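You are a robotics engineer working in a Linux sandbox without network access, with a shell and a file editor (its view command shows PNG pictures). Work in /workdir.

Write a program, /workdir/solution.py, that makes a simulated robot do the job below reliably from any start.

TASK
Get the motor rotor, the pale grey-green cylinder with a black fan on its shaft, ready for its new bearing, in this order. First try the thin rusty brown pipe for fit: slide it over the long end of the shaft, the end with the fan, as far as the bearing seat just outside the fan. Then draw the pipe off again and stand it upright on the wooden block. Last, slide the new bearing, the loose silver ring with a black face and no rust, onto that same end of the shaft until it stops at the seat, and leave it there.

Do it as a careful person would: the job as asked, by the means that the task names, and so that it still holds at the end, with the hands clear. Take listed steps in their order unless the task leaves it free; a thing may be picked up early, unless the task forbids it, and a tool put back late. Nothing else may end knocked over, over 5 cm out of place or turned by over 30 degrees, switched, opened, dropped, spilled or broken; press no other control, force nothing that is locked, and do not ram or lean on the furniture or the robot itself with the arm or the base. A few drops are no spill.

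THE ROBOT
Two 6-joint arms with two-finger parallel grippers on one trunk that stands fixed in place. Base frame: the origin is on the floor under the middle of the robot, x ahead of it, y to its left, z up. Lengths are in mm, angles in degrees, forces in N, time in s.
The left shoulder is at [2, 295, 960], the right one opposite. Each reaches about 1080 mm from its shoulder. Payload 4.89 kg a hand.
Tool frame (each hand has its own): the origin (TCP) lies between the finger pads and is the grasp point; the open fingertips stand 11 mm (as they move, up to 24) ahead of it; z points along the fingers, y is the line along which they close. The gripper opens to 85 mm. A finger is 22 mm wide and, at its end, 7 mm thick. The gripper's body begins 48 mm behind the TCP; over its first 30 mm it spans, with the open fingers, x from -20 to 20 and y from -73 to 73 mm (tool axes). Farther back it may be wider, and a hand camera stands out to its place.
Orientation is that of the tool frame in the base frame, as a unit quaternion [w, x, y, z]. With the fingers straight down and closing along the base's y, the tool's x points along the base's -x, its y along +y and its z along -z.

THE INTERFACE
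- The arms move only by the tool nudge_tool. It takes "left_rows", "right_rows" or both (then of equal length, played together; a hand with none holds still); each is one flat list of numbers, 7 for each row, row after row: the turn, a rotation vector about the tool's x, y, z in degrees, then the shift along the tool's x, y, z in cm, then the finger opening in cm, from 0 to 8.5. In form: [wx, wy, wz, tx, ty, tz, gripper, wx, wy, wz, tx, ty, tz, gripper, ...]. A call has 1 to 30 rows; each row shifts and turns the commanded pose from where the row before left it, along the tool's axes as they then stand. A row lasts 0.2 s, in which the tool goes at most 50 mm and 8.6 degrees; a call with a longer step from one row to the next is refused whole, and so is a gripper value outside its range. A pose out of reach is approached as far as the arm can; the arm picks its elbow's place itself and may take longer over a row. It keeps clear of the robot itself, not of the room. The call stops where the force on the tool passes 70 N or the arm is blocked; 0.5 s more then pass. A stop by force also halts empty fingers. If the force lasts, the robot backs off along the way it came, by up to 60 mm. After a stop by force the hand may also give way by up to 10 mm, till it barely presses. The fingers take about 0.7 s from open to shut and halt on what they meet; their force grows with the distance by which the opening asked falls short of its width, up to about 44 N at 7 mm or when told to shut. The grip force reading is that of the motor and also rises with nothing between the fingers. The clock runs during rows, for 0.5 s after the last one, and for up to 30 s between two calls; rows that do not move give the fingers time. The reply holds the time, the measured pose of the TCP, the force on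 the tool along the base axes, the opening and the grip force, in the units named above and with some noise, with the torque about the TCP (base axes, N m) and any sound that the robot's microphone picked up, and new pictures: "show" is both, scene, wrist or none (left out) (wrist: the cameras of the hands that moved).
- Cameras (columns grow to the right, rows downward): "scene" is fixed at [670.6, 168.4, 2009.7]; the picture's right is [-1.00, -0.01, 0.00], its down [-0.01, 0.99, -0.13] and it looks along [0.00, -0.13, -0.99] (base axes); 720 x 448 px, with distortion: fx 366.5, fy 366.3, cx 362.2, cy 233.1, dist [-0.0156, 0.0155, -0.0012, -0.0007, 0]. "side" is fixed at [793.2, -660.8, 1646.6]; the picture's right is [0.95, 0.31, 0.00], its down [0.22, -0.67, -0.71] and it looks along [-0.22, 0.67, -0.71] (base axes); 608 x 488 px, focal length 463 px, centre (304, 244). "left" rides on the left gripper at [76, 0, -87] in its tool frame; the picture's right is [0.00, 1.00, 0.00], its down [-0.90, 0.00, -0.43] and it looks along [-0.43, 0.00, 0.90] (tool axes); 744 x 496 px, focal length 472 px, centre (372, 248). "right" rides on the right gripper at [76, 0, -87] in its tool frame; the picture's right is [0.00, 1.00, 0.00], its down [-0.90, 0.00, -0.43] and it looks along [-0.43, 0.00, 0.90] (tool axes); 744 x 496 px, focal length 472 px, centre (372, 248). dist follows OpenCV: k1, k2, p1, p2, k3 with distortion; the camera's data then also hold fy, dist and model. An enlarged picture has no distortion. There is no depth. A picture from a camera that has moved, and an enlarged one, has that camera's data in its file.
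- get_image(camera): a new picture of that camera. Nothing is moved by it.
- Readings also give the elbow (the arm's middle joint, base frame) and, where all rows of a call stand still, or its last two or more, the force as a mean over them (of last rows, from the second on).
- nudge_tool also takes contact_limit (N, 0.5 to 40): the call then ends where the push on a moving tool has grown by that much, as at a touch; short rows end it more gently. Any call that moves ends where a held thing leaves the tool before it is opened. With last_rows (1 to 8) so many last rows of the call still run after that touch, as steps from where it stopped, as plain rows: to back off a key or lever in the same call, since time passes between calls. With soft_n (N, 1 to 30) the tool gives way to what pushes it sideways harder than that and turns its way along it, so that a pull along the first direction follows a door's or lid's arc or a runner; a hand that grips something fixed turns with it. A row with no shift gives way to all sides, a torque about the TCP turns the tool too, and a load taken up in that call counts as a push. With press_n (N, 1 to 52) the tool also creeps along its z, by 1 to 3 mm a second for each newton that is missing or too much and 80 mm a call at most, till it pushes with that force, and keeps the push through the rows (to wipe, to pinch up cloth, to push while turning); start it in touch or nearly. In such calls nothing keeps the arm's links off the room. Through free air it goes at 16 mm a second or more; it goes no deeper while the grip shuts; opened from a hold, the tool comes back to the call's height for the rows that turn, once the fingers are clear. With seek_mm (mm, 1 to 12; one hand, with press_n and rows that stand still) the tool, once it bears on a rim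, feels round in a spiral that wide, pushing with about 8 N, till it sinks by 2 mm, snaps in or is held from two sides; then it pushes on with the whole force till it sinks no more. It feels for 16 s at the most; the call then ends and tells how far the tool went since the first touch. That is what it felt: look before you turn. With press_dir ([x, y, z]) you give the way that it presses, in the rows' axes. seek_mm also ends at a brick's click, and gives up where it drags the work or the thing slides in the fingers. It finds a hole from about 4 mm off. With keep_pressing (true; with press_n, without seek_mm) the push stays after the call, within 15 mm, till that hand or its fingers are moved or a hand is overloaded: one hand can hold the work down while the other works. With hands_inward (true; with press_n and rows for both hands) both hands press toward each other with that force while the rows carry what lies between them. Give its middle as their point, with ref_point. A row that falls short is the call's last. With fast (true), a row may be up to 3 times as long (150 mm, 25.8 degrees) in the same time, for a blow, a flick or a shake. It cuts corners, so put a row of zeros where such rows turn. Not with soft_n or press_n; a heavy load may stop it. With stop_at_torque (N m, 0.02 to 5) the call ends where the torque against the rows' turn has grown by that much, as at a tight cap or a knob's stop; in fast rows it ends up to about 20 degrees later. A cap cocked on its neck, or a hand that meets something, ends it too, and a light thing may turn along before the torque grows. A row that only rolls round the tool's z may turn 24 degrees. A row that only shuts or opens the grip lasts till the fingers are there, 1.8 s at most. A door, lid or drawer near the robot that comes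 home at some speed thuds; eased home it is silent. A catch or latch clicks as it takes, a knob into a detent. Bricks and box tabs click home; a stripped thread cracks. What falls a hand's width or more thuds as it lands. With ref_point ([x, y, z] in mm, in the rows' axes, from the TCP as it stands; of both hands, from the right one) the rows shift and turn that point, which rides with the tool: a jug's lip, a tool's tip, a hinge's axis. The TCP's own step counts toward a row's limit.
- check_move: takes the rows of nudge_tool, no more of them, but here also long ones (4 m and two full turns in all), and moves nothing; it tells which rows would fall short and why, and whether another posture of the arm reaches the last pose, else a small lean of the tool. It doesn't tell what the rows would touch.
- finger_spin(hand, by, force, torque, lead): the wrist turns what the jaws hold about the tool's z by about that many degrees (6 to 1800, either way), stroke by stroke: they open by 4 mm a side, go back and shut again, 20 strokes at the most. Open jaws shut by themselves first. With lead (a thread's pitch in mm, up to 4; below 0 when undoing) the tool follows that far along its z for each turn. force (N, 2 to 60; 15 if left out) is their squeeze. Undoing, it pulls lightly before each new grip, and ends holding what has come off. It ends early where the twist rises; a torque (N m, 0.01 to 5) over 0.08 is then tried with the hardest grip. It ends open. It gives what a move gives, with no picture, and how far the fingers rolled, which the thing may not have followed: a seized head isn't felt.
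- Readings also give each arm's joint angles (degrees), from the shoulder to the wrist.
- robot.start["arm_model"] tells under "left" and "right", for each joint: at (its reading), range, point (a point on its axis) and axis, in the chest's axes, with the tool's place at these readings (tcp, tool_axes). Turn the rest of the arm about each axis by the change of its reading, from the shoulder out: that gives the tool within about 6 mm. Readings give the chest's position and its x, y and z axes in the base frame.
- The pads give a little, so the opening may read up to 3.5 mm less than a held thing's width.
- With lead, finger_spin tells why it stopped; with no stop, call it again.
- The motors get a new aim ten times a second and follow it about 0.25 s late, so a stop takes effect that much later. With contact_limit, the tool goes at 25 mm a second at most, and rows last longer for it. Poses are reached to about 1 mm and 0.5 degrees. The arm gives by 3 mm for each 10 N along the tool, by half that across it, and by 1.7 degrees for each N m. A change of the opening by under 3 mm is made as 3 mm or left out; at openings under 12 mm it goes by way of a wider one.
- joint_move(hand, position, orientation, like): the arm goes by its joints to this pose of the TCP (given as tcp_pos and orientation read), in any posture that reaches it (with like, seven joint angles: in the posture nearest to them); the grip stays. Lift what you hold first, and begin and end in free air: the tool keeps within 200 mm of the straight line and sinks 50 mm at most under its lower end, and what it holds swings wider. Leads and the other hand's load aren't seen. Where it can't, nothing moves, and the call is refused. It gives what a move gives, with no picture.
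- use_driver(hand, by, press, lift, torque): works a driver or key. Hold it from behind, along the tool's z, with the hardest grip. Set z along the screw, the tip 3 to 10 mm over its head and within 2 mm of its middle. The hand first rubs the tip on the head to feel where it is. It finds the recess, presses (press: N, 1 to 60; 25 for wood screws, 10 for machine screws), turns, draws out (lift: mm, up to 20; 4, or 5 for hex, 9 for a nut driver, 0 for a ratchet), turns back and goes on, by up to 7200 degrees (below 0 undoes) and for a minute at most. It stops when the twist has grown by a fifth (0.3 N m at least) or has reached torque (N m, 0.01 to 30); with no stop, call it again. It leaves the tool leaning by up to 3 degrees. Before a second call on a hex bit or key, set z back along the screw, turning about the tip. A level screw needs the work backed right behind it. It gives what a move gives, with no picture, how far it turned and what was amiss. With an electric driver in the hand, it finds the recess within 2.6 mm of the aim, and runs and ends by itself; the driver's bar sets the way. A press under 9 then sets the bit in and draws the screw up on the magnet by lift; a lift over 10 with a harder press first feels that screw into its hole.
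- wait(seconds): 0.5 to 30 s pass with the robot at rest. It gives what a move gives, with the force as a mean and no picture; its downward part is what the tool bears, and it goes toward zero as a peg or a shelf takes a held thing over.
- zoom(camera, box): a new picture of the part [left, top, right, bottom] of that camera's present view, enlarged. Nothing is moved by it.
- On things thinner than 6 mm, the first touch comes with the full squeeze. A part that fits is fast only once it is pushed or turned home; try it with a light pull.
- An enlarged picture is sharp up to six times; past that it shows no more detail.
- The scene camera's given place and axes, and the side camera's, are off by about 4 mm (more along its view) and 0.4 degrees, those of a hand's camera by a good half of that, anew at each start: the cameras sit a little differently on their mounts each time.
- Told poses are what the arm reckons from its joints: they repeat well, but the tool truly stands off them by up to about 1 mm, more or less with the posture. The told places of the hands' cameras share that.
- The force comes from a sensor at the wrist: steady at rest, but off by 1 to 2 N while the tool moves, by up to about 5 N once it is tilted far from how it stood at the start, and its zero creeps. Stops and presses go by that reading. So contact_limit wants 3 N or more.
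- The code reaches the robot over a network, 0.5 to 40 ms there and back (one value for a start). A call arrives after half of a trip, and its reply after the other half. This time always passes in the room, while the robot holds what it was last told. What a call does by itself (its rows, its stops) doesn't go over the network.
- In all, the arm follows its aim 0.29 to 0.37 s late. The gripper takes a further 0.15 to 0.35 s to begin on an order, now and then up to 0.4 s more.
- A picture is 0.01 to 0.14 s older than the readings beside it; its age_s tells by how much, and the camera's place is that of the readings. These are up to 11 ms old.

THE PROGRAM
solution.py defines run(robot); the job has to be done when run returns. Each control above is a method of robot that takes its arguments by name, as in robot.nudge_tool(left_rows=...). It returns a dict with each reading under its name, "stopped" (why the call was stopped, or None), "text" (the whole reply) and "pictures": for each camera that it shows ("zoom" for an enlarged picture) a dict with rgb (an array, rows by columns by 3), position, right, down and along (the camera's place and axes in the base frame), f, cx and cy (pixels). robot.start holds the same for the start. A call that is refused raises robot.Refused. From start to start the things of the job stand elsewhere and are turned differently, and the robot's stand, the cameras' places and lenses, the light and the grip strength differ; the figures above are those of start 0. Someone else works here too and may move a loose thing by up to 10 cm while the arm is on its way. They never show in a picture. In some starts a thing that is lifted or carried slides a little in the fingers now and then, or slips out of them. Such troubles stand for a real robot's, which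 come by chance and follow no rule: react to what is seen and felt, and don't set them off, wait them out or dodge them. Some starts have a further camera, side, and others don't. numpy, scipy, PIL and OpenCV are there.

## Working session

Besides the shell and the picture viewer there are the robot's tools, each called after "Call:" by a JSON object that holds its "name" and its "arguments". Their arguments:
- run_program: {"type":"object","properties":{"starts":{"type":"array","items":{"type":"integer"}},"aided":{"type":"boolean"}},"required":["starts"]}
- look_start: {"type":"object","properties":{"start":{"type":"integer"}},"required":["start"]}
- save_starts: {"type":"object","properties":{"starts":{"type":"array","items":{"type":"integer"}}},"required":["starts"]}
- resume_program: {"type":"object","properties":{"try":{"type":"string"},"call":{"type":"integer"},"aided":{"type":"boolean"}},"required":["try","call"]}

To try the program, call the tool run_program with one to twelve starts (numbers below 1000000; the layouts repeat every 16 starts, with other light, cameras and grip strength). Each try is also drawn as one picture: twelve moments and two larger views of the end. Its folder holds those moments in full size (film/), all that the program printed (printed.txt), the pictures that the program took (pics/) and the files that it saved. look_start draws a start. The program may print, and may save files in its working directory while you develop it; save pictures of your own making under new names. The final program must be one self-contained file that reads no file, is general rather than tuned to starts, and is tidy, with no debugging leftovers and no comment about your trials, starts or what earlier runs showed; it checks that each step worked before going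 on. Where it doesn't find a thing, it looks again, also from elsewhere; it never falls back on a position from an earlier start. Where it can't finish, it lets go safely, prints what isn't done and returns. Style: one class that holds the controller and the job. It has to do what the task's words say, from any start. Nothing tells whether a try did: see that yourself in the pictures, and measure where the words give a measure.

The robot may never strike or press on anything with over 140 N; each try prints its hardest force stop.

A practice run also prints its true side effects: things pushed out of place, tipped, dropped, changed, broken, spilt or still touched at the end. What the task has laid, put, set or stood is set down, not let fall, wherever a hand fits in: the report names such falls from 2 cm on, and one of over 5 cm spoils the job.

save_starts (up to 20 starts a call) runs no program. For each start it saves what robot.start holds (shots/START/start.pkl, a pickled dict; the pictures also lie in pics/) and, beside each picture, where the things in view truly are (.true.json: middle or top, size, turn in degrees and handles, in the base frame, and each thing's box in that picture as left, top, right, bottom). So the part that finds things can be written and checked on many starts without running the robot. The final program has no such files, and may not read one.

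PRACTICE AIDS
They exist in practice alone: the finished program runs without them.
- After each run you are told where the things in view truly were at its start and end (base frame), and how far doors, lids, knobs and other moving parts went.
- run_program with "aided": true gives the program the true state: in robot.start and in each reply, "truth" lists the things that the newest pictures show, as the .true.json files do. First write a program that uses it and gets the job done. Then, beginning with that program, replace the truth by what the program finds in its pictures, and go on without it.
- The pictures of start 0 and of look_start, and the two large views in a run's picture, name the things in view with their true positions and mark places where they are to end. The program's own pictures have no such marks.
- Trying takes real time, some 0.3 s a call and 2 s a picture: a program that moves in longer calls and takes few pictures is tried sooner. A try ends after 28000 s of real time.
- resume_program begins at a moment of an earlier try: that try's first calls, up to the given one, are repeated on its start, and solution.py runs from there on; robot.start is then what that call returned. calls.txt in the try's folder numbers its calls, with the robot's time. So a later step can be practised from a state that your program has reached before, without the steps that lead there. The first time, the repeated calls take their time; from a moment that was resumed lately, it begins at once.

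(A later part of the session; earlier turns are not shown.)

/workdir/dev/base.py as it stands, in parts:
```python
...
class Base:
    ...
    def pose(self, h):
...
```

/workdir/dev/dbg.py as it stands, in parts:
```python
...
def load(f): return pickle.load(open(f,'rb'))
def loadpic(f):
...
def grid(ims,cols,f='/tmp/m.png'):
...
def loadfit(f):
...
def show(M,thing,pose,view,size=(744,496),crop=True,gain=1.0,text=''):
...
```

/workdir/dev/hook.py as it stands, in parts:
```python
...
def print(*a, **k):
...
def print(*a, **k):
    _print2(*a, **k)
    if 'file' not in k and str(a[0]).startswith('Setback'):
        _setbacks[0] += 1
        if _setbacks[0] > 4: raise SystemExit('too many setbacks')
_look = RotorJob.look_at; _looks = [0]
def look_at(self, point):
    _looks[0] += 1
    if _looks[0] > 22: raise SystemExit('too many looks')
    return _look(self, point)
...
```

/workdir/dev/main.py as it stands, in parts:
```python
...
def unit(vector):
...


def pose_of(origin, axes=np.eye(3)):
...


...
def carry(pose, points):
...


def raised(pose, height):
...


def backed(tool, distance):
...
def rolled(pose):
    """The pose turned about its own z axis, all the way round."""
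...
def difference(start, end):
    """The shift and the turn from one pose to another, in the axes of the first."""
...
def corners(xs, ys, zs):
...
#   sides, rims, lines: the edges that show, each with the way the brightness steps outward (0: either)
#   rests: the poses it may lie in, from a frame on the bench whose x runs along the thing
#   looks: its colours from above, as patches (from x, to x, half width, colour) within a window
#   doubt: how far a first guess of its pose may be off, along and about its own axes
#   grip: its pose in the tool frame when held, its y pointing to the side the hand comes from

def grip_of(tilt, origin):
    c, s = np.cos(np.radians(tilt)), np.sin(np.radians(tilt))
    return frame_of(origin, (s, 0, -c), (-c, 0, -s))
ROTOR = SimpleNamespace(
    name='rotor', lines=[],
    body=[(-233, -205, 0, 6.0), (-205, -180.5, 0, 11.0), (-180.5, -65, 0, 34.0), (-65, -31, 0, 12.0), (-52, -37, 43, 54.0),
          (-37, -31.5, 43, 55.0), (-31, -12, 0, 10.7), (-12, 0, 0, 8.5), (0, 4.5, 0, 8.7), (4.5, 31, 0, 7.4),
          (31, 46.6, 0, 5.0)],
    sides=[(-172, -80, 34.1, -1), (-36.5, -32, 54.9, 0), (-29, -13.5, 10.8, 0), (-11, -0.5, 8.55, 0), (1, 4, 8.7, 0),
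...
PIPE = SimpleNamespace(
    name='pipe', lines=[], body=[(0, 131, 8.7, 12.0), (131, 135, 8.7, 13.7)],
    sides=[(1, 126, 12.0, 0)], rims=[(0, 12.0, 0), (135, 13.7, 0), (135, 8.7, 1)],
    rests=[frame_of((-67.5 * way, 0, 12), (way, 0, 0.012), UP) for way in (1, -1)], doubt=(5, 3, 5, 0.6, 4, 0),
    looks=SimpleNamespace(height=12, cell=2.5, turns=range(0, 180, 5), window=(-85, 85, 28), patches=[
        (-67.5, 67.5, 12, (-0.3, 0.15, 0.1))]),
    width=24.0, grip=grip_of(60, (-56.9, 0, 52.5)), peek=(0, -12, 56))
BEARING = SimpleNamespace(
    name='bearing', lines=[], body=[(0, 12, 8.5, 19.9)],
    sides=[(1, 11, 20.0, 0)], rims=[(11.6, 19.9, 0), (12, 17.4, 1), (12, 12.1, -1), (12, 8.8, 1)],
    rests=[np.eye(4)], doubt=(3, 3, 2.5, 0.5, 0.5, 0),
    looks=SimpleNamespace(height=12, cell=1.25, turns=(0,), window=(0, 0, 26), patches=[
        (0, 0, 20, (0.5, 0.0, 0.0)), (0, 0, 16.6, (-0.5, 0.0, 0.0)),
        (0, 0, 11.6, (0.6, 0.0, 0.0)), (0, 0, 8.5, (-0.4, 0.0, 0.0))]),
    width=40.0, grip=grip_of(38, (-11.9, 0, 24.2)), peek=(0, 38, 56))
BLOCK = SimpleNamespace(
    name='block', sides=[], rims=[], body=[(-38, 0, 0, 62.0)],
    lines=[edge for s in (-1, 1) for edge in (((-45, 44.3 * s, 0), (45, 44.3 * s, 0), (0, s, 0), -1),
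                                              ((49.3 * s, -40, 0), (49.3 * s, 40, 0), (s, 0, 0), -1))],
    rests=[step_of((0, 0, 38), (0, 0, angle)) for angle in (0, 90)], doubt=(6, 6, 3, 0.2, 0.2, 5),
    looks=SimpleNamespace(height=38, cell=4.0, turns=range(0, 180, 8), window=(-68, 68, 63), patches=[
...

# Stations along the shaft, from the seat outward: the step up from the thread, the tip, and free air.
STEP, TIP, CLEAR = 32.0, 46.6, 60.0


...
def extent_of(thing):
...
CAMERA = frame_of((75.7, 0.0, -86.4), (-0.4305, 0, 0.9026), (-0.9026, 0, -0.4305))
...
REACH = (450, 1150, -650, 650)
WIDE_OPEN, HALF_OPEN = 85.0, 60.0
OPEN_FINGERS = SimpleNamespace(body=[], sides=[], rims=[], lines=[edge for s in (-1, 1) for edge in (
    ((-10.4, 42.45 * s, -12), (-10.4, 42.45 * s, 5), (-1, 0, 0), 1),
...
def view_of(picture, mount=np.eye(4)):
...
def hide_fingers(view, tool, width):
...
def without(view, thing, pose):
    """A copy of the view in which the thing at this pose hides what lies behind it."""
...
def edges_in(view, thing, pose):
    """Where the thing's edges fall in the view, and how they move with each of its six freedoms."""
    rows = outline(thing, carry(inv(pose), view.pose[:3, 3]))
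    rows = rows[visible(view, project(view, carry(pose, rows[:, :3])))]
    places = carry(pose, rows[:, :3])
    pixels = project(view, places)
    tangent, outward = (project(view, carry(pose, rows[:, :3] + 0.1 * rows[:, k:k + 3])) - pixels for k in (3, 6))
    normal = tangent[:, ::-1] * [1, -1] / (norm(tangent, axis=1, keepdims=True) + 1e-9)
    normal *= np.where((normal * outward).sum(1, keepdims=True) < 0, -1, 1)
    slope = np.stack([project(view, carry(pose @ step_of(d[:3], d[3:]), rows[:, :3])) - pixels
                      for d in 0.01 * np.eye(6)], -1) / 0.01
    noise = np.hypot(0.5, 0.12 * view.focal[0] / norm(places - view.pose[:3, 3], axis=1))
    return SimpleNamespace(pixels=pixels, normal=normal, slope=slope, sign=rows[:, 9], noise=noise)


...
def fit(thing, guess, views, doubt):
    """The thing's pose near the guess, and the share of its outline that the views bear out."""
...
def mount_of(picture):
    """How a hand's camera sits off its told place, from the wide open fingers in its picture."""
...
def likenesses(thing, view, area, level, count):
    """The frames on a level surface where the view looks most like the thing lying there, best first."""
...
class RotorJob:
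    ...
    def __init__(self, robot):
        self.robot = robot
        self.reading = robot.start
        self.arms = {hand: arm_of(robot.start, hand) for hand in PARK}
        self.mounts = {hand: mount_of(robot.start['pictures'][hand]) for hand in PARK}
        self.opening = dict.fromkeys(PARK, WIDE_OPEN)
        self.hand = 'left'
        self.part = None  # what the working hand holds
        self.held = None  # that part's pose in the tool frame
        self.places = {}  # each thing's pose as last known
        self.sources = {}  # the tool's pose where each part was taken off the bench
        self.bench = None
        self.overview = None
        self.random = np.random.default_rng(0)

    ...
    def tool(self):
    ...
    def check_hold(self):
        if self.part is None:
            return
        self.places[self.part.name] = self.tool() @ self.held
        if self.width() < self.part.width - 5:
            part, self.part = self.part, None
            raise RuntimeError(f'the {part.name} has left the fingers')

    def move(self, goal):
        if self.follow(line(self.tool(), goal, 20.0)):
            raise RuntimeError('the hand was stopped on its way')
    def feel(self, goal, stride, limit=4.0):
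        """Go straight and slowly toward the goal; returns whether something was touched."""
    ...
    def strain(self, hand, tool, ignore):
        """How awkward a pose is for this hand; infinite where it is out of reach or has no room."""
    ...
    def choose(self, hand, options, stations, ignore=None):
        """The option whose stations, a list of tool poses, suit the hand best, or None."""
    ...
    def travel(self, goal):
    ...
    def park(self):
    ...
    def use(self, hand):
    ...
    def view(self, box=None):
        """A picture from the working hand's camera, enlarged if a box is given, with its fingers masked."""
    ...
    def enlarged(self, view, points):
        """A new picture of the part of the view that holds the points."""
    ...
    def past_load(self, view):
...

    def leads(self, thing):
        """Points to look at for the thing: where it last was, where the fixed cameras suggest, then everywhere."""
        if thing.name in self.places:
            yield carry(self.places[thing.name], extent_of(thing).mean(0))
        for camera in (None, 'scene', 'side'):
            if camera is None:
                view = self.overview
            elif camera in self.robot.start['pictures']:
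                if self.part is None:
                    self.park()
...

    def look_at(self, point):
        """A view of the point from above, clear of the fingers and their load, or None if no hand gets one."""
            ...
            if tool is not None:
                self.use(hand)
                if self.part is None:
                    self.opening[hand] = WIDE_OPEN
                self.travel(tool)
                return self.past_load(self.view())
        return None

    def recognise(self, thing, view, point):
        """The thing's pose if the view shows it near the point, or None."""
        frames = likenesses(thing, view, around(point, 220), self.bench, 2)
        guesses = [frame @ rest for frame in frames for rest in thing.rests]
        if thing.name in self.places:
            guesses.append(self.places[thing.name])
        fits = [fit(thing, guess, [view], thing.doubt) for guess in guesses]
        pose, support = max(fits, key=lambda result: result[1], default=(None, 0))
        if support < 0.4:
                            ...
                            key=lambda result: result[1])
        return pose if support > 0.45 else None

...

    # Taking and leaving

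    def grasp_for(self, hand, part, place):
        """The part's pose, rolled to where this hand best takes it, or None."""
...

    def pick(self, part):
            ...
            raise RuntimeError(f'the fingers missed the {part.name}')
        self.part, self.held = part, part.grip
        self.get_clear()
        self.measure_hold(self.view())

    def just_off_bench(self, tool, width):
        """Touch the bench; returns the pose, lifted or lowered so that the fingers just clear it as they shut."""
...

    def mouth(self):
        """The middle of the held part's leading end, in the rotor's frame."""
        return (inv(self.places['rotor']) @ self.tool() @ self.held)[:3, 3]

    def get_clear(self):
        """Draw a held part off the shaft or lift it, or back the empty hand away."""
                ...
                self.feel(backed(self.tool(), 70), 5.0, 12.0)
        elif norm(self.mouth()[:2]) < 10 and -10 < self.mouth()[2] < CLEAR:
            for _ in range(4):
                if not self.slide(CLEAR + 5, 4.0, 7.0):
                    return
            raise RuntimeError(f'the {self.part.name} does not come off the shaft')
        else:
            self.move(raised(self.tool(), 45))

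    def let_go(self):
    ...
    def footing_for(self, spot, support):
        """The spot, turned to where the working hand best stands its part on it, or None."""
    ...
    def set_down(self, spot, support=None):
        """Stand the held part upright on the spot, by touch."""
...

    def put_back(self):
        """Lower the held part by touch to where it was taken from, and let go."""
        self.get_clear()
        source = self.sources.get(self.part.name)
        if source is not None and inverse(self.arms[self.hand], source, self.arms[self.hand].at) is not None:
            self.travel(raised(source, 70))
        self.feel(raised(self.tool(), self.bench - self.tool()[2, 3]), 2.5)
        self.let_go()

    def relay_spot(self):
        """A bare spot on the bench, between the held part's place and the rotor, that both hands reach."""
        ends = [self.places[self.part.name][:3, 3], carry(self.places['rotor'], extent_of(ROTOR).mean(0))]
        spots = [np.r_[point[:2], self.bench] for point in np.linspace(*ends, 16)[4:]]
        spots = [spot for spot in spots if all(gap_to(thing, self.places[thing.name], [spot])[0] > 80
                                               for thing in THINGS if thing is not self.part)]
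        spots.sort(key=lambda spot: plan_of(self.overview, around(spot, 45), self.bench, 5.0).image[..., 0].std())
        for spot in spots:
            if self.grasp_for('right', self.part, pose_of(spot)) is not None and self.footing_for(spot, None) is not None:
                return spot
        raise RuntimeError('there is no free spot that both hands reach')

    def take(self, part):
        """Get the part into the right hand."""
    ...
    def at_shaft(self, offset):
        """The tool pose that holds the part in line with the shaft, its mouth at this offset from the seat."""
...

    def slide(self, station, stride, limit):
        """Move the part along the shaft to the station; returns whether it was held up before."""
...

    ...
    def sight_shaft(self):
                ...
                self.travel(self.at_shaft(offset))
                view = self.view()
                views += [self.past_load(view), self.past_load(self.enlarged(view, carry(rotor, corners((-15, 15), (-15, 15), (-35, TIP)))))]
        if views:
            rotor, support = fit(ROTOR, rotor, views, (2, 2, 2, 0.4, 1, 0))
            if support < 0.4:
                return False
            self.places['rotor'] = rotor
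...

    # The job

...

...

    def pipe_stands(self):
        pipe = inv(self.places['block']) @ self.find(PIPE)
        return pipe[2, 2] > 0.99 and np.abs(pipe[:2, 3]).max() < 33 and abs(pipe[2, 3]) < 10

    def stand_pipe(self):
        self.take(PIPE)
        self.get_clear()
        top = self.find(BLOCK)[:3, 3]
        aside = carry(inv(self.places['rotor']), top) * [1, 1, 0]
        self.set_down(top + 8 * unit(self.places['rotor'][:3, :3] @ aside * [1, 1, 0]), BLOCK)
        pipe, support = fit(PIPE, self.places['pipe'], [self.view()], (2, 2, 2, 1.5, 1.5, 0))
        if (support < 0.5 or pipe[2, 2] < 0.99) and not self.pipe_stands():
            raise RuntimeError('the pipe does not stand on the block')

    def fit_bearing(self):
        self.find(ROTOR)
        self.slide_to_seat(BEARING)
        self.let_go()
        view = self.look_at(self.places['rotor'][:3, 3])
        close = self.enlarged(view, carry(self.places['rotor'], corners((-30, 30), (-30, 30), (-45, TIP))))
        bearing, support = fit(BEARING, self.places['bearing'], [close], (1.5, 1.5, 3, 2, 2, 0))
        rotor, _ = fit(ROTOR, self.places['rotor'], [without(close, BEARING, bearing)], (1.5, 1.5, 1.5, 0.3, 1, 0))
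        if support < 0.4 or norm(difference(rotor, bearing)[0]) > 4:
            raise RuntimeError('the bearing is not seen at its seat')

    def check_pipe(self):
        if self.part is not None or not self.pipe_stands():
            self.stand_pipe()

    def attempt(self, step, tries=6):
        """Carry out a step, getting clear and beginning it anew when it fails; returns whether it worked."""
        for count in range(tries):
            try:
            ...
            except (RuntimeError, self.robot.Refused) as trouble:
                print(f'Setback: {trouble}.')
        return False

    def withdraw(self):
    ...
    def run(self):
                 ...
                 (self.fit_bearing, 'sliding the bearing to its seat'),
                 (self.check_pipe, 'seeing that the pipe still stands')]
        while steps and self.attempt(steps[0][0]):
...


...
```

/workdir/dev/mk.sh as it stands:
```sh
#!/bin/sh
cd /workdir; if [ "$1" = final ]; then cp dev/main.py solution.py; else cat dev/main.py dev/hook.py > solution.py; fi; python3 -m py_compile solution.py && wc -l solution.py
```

View /tmp/m.png

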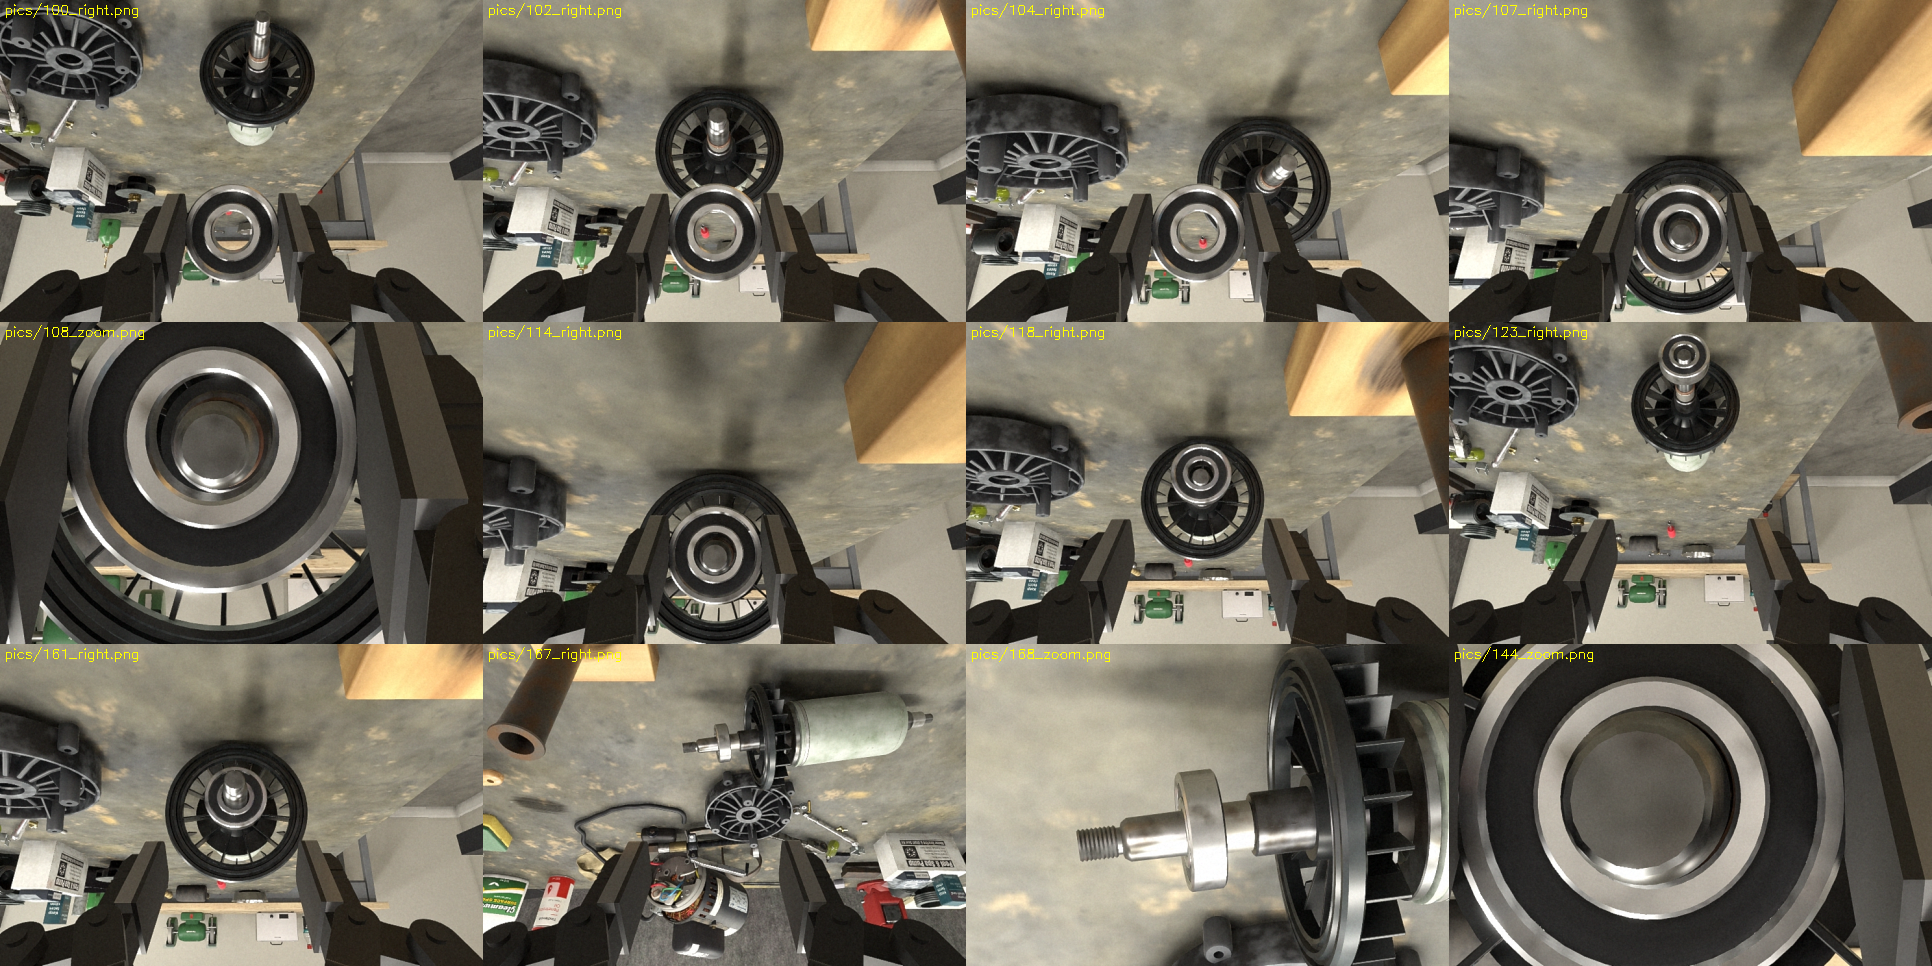

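```bash
cd /workdir/dev; cp main.py main_v1.py; python3 - <<'E'
import re
s=open('main.py').read()
def rep(a,b,n=1):
    global s
    assert s.count(a)==n,(a,s.count(a))
    s=s.replace(a,b)
rep("""#   rests: the poses""","""#   rough: how far its edges may seem off, being bevelled or worn
#   rests: the poses""")
rep("name='rotor', lines=[],\n    body=[(-233, -205, 0, 6.0), (-205, -180.5, 0, 11.0), (-180.5, -65, 0, 34.0), (-65, -31, 0, 12.0), (-52, -37, 43, 54.0),\n          (-37, -31.5, 43, 55.0), (-31, -12, 0, 10.7), (-12, 0, 0, 8.5), (0, 4.5, 0, 8.7), (4.5, 31, 0, 7.4),\n          (31, 46.6, 0, 5.0)],",
    "name='rotor', lines=[], rough=0.12,\n    body=[(-233, -205, 0, 6.0), (-205, -180.5, 0, 11.0), (-180.5, -65, 0, 34.0), (-65, -31, 0, 12.0),\n          (-52, -37, 43, 54.0), (-37, -31.5, 43, 55.0), (-31, -12, 0, 10.7), (-12, 0, 0, 8.5), (0, 4.5, 0, 8.7),\n          (4.5, 31, 0, 7.4), (31, 46.6, 0, 5.0)],")
rep("name='pipe', lines=[],","name='pipe', lines=[], rough=0.12,")
rep("""window=(-85, 85, 28), patches=[
        (-67.5, 67.5, 12, (-0.3, 0.15, 0.1))]),""","""window=(-105, 105, 26), patches=[
        (-105, 105, 12, (0.15, -0.08, -0.05)), (-67.5, 67.5, 12, (-0.3, 0.15, 0.1))]),""")
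rep("name='bearing', lines=[],","name='bearing', lines=[], rough=0.22,")
rep("rims=[(11.6, 19.9, 0), (12, 17.4, 1), (12, 12.1, -1), (12, 8.8, 1)],","rims=[(11.8, 19.55, 0), (11.8, 17.1, 1), (11.8, 11.6, -1), (11.8, 8.65, 1),\n                                    (0.5, 8.4, 0)],")
rep("name='block', sides=[],","name='block', rough=0.12, sides=[],")
rep("OPEN_FINGERS = SimpleNamespace(body=[], sides=[], rims=[], lines","OPEN_FINGERS = SimpleNamespace(body=[], sides=[], rims=[], rough=0.12, lines")
rep("np.hypot(0.5, 0.12 * view.focal[0]","np.hypot(0.5, thing.rough * view.focal[0]")
open('main.py','w').write(s)
E
cat > t11.py <<'E'
from calib import *
import json
ims=[]
print('011')
for n,z in ((77,860),(78,860),(79,860),(100,905.0),(101,905.7),(102,860),(104,860),(106,860),(107,904.4)):
    d=loadfit(f'../runs/011_start2/fit{n:03d}.pkl'); v=d.views[0]
    p,s=fit(BEARING,d.guess,[v],d.doubt if 'hold' not in d.where else (0.5,2,2,4,0.3,0))
    print(n,'s %.2f'%s,'dz %.1f'%(p[2,3]-z),p[:3,3],'tilt',np.degrees(p[:2,2]), 'old %.2f'%d.support)
    ims.append(show(M,BEARING,p,v,(372,248),True,1.0,f'{n}'))
st=load('../shots/0/start.pkl'); mt=mount_of(st['pictures']['right'])
for f in ('093_right','100_right','102_right','104_right','107_right','114_right'):
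    pic=loadpic(f'../runs/003_start0/pics/{f}.png'); v=view_of(pic,mt); tool=view_of(pic).pose@inv(CAMERA)
    hide_fingers(v,tool,40)
    g=tool@BEARING.grip
    p,s=fit(BEARING,g,[v],(0.5,3,3,4,0.3,0))
    print(f,'s %.2f'%s,np.concatenate(difference(g,p))[:5])
    ims.append(show(M,BEARING,p,v,(372,248),True,1.0,f))
grid(ims,5)
E
OMP_NUM_THREADS=1 python3 t11.py
```

```text
011
77 s 0.91 dz -0.6 [754.42 487.56 859.41] tilt [-0.05  0.02] old 0.95
78 s 0.81 dz -3.7 [755.3  487.45 856.28] tilt [0.03 0.  ] old 0.71
79 s 0.81 dz -0.9 [753.99 487.8  859.14] tilt [0.02 0.07] old 0.93
100 s 0.79 dz -0.8 [754.08 488.15 904.24] tilt [0.15 0.04] old 0.58
101 s 0.80 dz -1.1 [751.93 162.98 904.6 ] tilt [ 0.14 -0.07] old 0.62
102 s 0.78 dz -1.7 [751.22 162.35 858.34] tilt [-0.    0.04] old 0.77
104 s 0.74 dz -4.1 [752.   163.72 855.87] tilt [0.09 0.18] old 0.56
106 s 0.81 dz -1.4 [752.05 161.36 858.59] tilt [0.19 0.25] old 0.90
107 s 0.80 dz -0.4 [752.09 160.25 903.97] tilt [-1.29  0.96] old 0.60
093_right s 0.87 [-0.02  0.27 -1.96  0.64  0.  ]
100_right s 0.75 [ 0.03 -0.7  -2.91 -1.62  0.01]
102_right s 0.73 [ 0.03 -0.88 -2.94 -2.37  0.02]
104_right s 0.76 [ 0.03 -0.85 -2.86 -2.38  0.  ]
107_right s 0.78 [ 0.09 -1.1  -2.82 -3.97  0.  ]
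114_right s 0.77 [ 0.   -0.48 -0.5  -1.62 -0.  ]
```

View /tmp/m.png

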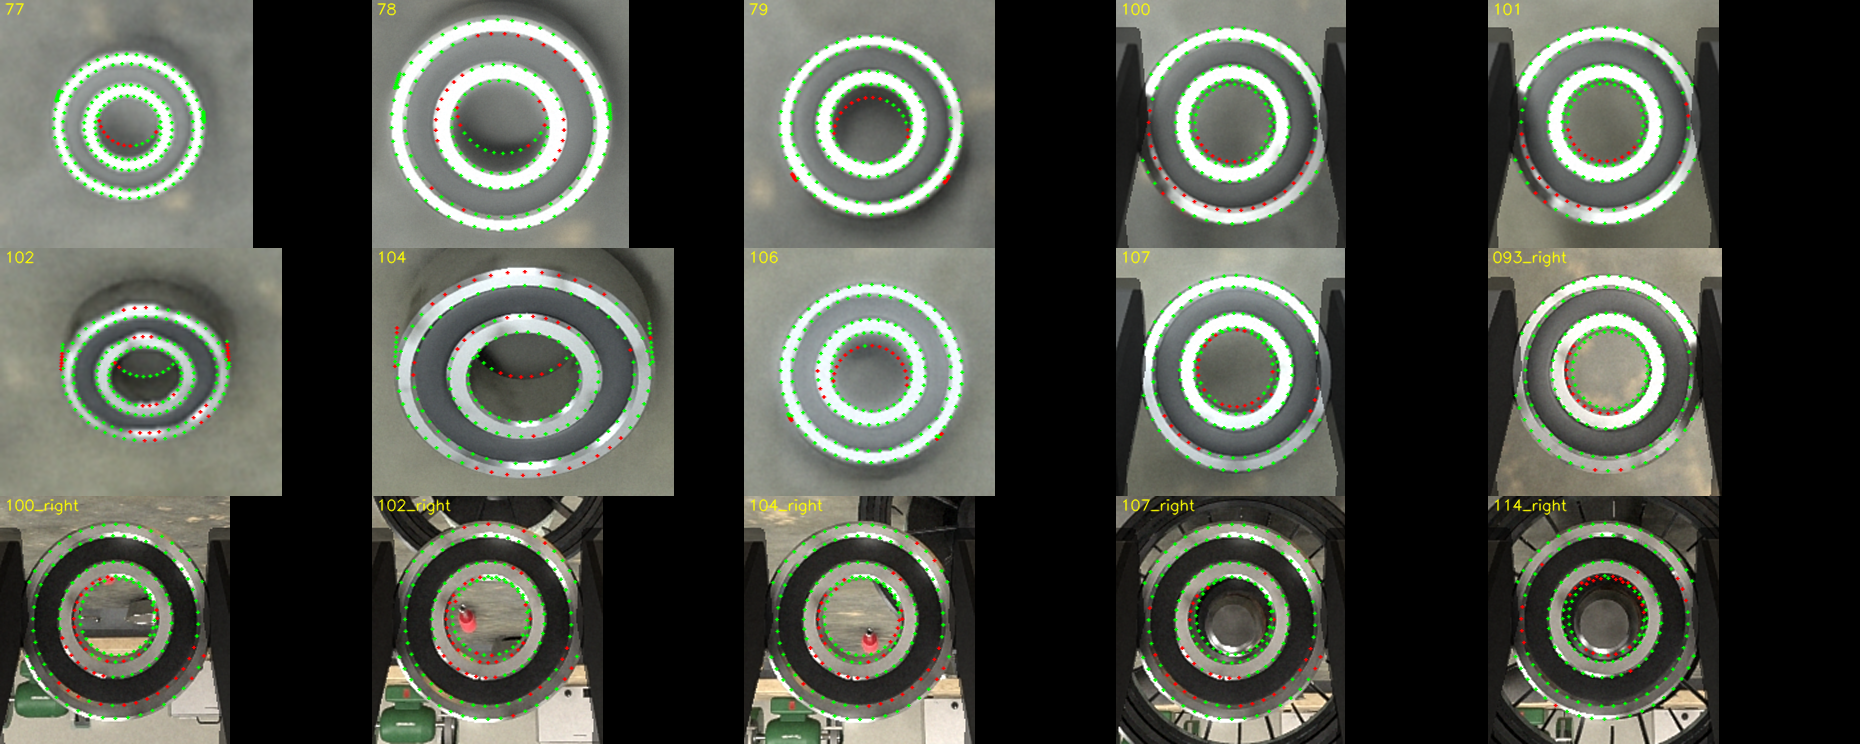

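```bash
cd /workdir/dev; python3 - <<'E'
s=open('main.py').read()
def rep(a,b,n=1):
    global s
    assert s.count(a)==n,(a,s.count(a))
    s=s.replace(a,b)
def between(a,b,new):
    global s
    i=s.index(a); j=s.index(b,i)
    s=s[:i]+new+s[j:]
rep(",\n                                    (0.5, 8.4, 0)],","],")
rep("""the side the hand comes from
""","""the side the hand comes from
#   play: how far it may have slid in the fingers between two looks
#   posts: where it is held, from the seat, to see the shaft from either side and then from straight ahead
""")
rep("width=24.0, grip=grip_of(60, (-56.9, 0, 52.5)), peek=(0, -12, 56))",
    "width=24.0, grip=grip_of(60, (-56.9, 0, 52.5)), play=(0.5, 2, 2, 2, 0.3, 0),\n    posts=[(-105, 115, 15), (105, 115, 15), (0, -12, 56)])")
rep("width=40.0, grip=grip_of(38, (-11.9, 0, 24.2)), peek=(0, 38, 56))",
    "width=40.0, grip=grip_of(38, (-11.9, 0, 24.2)), play=(0.5, 2, 1.5, 0, 0, 0),\n    posts=[(-60, 70, 56), (60, 70, 56), (0, 38, 56)])")
rep("""# Stations along the shaft, from the seat outward: the step up from the thread, the tip, and free air.
STEP, TIP, CLEAR = 32.0, 46.6, 60.0
""","""# Stations along the shaft, from the seat outward: the shoulder behind the seat, the step up from the thread,
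# the tip, and free air.
SHOULDER, STEP, TIP, CLEAR = -12.0, 32.0, 46.6, 60.0
SHAFT_END = corners((-14, 14), (-14, 14), (-30, TIP))
""")
rep("""        self.places = {}  # each thing's pose as last known
""","""        self.aim = np.zeros(2)  # where that part is steered, across the shaft's measured axis
        self.places = {}  # each thing's pose as last known
        self.trusted = set()  # the things found since the last setback
""")
between("    def leads(self, thing):","    def look_at(",'''    def fixed_views(self):
        yield self.overview
        if self.part is None:
            self.park()
        for camera in ('scene', 'side'):
            if camera in self.robot.start['pictures']:
                yield view_of(self.robot.get_image(camera=camera)['pictures'][camera])

    def leads(self, thing):
        """Points to look at for the thing: where it last was, where the fixed cameras suggest, then everywhere."""
        middle = extent_of(thing).mean(0)
        if thing.name in self.places:
            yield carry(self.places[thing.name], middle)
        for view in self.fixed_views():
            for frame in likenesses(thing, view, REACH, self.bench, 3):
                yield carry(frame @ thing.rests[0], middle)
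        for y in np.arange(REACH[2] + 150, REACH[3], 200):
            for x in (700, 900):
                yield np.array([x, y, self.bench])

''')
between("        return pose if support > 0.45 else None","    # Taking and leaving",'''        return pose if support > 0.55 else None

    def find(self, thing):
        """The thing's pose, looked for unless it is known already."""
        if thing.name in self.trusted:
            return self.places[thing.name]
        visited = []
        for point in self.leads(thing):
            if any(norm(point - earlier) < 50 for earlier in visited):
                continue
            visited.append(point)
            view = self.look_at(point)
            pose = None if view is None else self.recognise(thing, view, point)
            if pose is not None:
                self.places[thing.name] = pose
                self.trusted.add(thing.name)
                return pose
        raise RuntimeError(f'the {thing.name} was not found')

    def confirm(self, thing, views, doubt, need=0.5):
        """Correct the thing's known pose from views that should show it there."""
        pose, support = fit(thing, self.places[thing.name], views, doubt)
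        if support < need:
            raise RuntimeError(f'the {thing.name} is not seen where it should be')
        self.places[thing.name] = pose
        return pose

    def measure_hold(self, view):
        """Take the held part's pose in the fingers from the view; a part that sits badly is put back."""
        part, guess = self.part, self.tool() @ self.held
        near, far = (fit(part, guess, [view], np.multiply(part.play, (1, k, k, k, 1, 1))) for k in (1, 4))
        pose, support = far if far[1] > near[1] + 0.04 else near
        if support < 0.5:
            self.put_back()
            raise RuntimeError(f'the {part.name} does not sit well in the fingers')
        self.held = inv(self.tool()) @ pose

''')
between("        self.use(hand)\n        self.opening[hand] = HALF_OPEN","        lying = ",'''        self.use(hand)
        self.opening[hand], self.places[part.name] = HALF_OPEN, place
        self.travel(backed(place @ inv(part.grip), 60))
        tool = self.confirm(part, [self.view()], part.doubt) @ inv(part.grip)
''')
rep("""        self.part, self.held = part, part.grip
""","""        self.part, self.held, self.aim = part, part.grip, np.zeros(2)
        self.trusted.discard(part.name)
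""")
rep("""    def mouth(self):
        \"\"\"The middle of the held part's leading end, in the rotor's frame.\"\"\"
        return (inv(self.places['rotor']) @ self.tool() @ self.held)[:3, 3]
""","""    def mouth(self, tool=None):
        \"\"\"The middle of the held part's leading end, in the rotor's frame.\"\"\"
        return (inv(self.places['rotor']) @ (self.tool() if tool is None else tool) @ self.held)[:3, 3]
""")
rep("""        elif norm(self.mouth()[:2]) < 10 and -10 < self.mouth()[2] < CLEAR:
            for _ in range(4):
                if not self.slide(CLEAR + 5, 4.0, 7.0):
                    return
""","""        elif norm(self.mouth()[:2]) < 15 and 3 * SHOULDER < self.mouth()[2] < CLEAR:
            for _ in range(4):
                way = self.places['rotor'][:3, 2] * (CLEAR + 5 - self.mouth()[2])
                if not self.feel(pose_of(way) @ self.tool(), 4.0, 7.0):
                    return
""")
rep("""        self.measure_hold(self.view())
        self.move(raised(footing, 14) @ inv(self.held))
""","""        view = self.view()
        self.measure_hold(view)
        if support is not None:
            self.confirm(support, [self.past_load(view)], (2, 2, 2, 0.2, 0.2, 2), 0.4)
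        self.move(raised(footing, 14) @ inv(self.held))
""")
between("    def put_back(self):","    def relay_spot",'''    def put_back(self):
        """Lay the held part down by touch, where it was taken from or beside that if the spot is taken."""
        self.get_clear()
        source = self.sources[self.part.name]
        spots = [pose_of((0, shift, 0)) @ source for shift in (0, 60, -60, 120, -120)]
        spot = next((spot for spot in spots if self.strain(self.hand, raised(spot, 10), None) < np.inf), None)
        if spot is None:
            raise RuntimeError(f'there is no room to lay the {self.part.name} down')
        self.travel(raised(spot, 60))
        if not self.feel(raised(spot, -10), 2.0) or self.tool()[2, 3] > spot[2, 3] + 20:
            raise RuntimeError(f'the {self.part.name} did not come to rest on the bench')
        self.let_go()

''')
rep("""        for spot in spots:
            if self.grasp_for('right', self.part, pose_of(spot)) is not None and self.footing_for(spot, None) is not None:
                return spot
""","""        for spot in spots:
            footings = self.grasp_for('right', self.part, pose_of(spot)), self.footing_for(spot, None)
            if all(footing is not None for footing in footings):
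                return spot
""")
between("    def slide(self, station","    # The job",'''    def slide(self, station, stride, limit=4.0):
        """Move the part along the shaft to the station; returns whether it was held up before."""
        return self.feel(self.at_shaft((*self.aim, station)), stride, limit)

    def sight_shaft(self):
        """Measure the shaft from both sides, then bring the held part before it and measure both from there."""
        *sides, ahead = self.part.posts
        rotor = self.choose('right', rolled(self.places['rotor']), lambda option: [
            option @ pose_of(offset) @ inv(self.held) for offset in ((0, 0, 0), (0, 60, CLEAR), ahead)], ROTOR)
        if rotor is None:
            raise RuntimeError('the shaft is out of reach')
        self.places['rotor'], views = rotor, []
        for side in sides:
            if self.strain('right', self.at_shaft(side), None) < np.inf:
                self.travel(self.at_shaft(side))
                views.append(self.past_load(self.view()))
                views.append(self.past_load(self.enlarged(views[-1], carry(rotor, SHAFT_END))))
        if views:
            rotor = self.confirm(ROTOR, views, (2, 2, 2, 0.4, 1, 0), 0.4)
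        self.travel(self.at_shaft((0, 40, CLEAR + 10)))
        self.move(self.at_shaft((0, ahead[1], CLEAR + 10)))
        self.feel(self.at_shaft(ahead), 4.0)
        view = self.view()
        self.measure_hold(view)
        close = self.enlarged(view, carry(rotor, np.vstack([SHAFT_END, ahead])))
        self.confirm(ROTOR, [self.past_load(view), self.past_load(close)], (1, 1, 0.5, 0.1, 0.1, 0), 0.4)

    def pass_step(self):
        """Try offsets round the measured axis, likeliest first, till the part's mouth goes over the shaft's step."""
        possible = 0.6 * self.random.standard_t(4, (1200, 2))
        self.aim = np.zeros(2)
        self.move(self.at_shaft((0, 0, CLEAR)))
        if self.slide(STEP + 5, 2.5):
            raise RuntimeError(f'the {self.part.name} met the tip of the shaft')
        for _ in range(12):
            self.slide(STEP - 10, 1.2)
            touched, mouth = self.tool(), self.mouth()
            if mouth[2] < STEP - 6:
                return
            self.slide(mouth[2] + 4, 3.0, 7.0)
            self.measure_hold(self.view())
            possible = possible[norm(possible - self.mouth(touched)[:2], axis=1) > 0.55]
            self.aim += possible[(cdist(possible, possible) < 0.55).sum(1).argmax()] - mouth[:2]
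            self.slide(mouth[2] + 4, 3.0)
        raise RuntimeError(f'the {self.part.name} does not go over the step of the shaft')

    def slide_to_seat(self, part):
        """Take the part and slide it along the shaft till it stops at the seat."""
        self.find(ROTOR)
        self.take(part)
        self.sight_shaft()
        self.pass_step()
        self.slide(6, 2.5)
        for _ in range(6):
            before = self.mouth()[2]
            if not self.slide(SHOULDER - 8, 1.2):
                raise RuntimeError(f'the {part.name} met no stop on the shaft')
            if self.mouth()[2] > before - 0.7:
                break
        self.measure_hold(self.view())
        if self.mouth()[2] > 3.5:
            self.put_back()
            raise RuntimeError(f'the {part.name} stuck before the seat')

''')
between("    def pipe_stands(self):","    def attempt(",'''    def pipe_stands(self):
        pipe = inv(self.places['block']) @ self.find(PIPE)
        return pipe[2, 2] > 0.99 and np.abs(pipe[:2, 3]).max() < 33 and abs(pipe[2, 3]) < 10

    def stand_pipe(self):
        if self.part is None and self.pipe_stands():
            return
        self.take(PIPE)
        self.get_clear()
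        top = self.find(BLOCK)[:3, 3]
        aside = carry(inv(self.places['rotor']), top) * [1, 1, 0]
        self.set_down(top + 8 * unit(self.places['rotor'][:3, :3] @ aside * [1, 1, 0]), BLOCK)
        if self.confirm(PIPE, [self.view()], (2, 2, 2, 1.5, 1.5, 0))[2, 2] < 0.99:
            raise RuntimeError('the pipe does not stand upright')

    def bearing_sits(self):
        """Whether a look from above shows the bearing against its seat."""
        view = self.look_at(self.places['rotor'][:3, 3])
        if view is None:
            raise RuntimeError('the seat cannot be looked at')
        close = self.enlarged(view, carry(self.places['rotor'], SHAFT_END * [2, 2, 1.5]))
        bearing = self.confirm(BEARING, [close], (1.5, 1.5, 3, 2, 2, 0), 0.35)
        rotor = self.confirm(ROTOR, [without(close, BEARING, bearing)], (1.5, 1.5, 1.5, 0.3, 1, 0), 0.35)
        return norm(difference(rotor, bearing)[0]) < 4

    def fit_bearing(self):
        self.slide_to_seat(BEARING)
        self.let_go()
        if not self.bearing_sits():
            raise RuntimeError('the bearing is not at its seat')

''')
rep("def attempt(self, step, tries=6):","def attempt(self, step, tries=8):")
rep("""                print(f'Setback: {trouble}.')
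""","""                print(f'Setback: {trouble}.')
                self.trusted.clear()
""")
rep("(self.check_pipe, 'seeing","(self.stand_pipe, 'seeing")
open('main.py','w').write(s)
E
awk 'length>120' main.py; cat > t12.py <<'E'
from calib import *
d=loadfit('../runs/011_start2/fit059.pkl')
v=without(d.views[0],PIPE,d.pose)
p,s=fit(BLOCK,d.places['block'],[v],(2,2,2,.2,.2,2)); print(s,np.concatenate(difference(d.places['block'],p)))
d2=loadfit('../runs/011_start2/fit060.pkl')
grid([show(M,BLOCK,p,v,crop=False),show(M,PIPE,d2.pose,d2.views[0],crop=False)],2)
E
OMP_NUM_THREADS=1 python3 t12.py
```

```text
0.0 [ 0.  0.  0. -0. -0.  0.]
```

View /tmp/m.png

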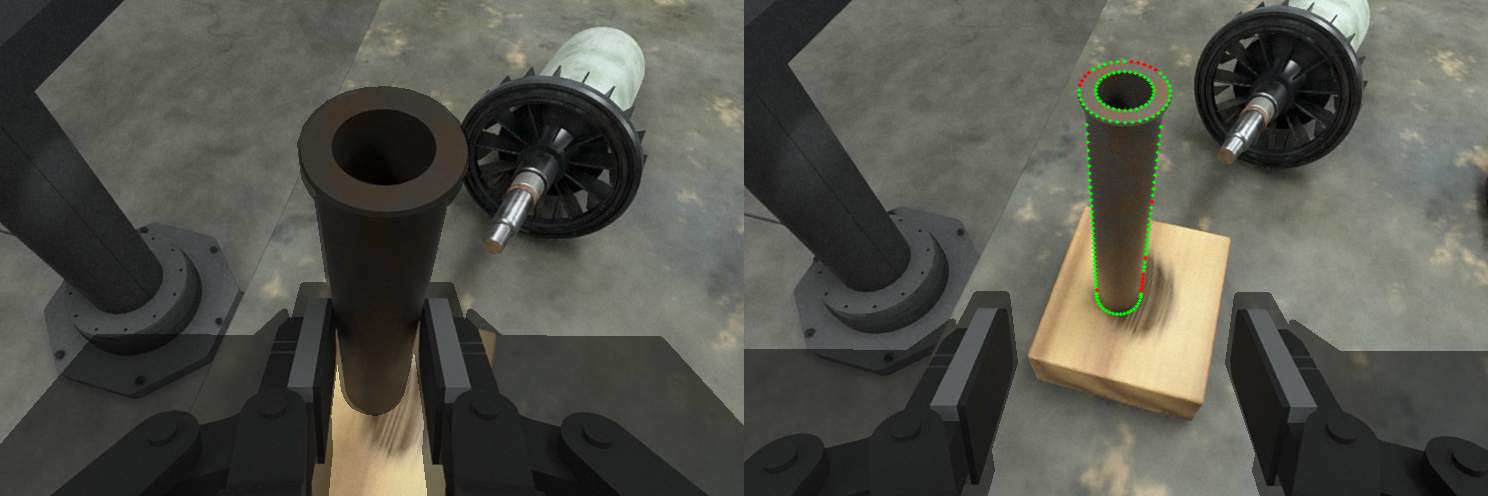

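```bash
cd /workdir/dev; python3 - <<'E'
s=open('main.py').read()
def rep(a,b,n=1):
    global s
    assert s.count(a)==n,(a,s.count(a))
    s=s.replace(a,b)
rep("""        view = self.view()
        self.measure_hold(view)
        if support is not None:
            self.confirm(support, [self.past_load(view)], (2, 2, 2, 0.2, 0.2, 2), 0.4)
""","""        self.measure_hold(self.view())
""")
rep("""        top = self.find(BLOCK)[:3, 3]
""","""        self.trusted.discard('block')
        top = self.find(BLOCK)[:3, 3]
""")
rep("pipe = inv(self.places['block']) @ self.find(PIPE)","pipe = inv(self.find(BLOCK)) @ self.find(PIPE)")
rep("""        guesses = [frame @ rest for frame in frames for rest in thing.rests]
        if thing.name in self.places:
            guesses.append(self.places[thing.name])
        fits = [fit(thing, guess, [view], thing.doubt) for guess in guesses]
""","""        fits = [fit(thing, frame @ rest, [view], thing.doubt) for frame in frames for rest in thing.rests]
        if thing.name in self.places:
            fits.append(fit(thing, self.places[thing.name], [view], np.maximum(thing.doubt, (3, 3, 3, 2, 2, 0))))
""")
rep("""                    return
            raise RuntimeError(f'the {self.part.name} does not come off the shaft')
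""","""                    return
            part = self.part
            self.let_go()
            raise RuntimeError(f'the {part.name} does not come off the shaft')
""")
rep("def confirm(self, thing, views, doubt, need=0.5):","def confirm(self, thing, views, doubt, need=0.5):")
open('main.py','w').write(s)
E
sed -i 's/_setbacks\[0\] > 4/_setbacks[0] > 5/; s/_looks\[0\] > 22/_looks[0] > 28/' hook.py; ./mk.sh
```

```text
1092 solution.py
```

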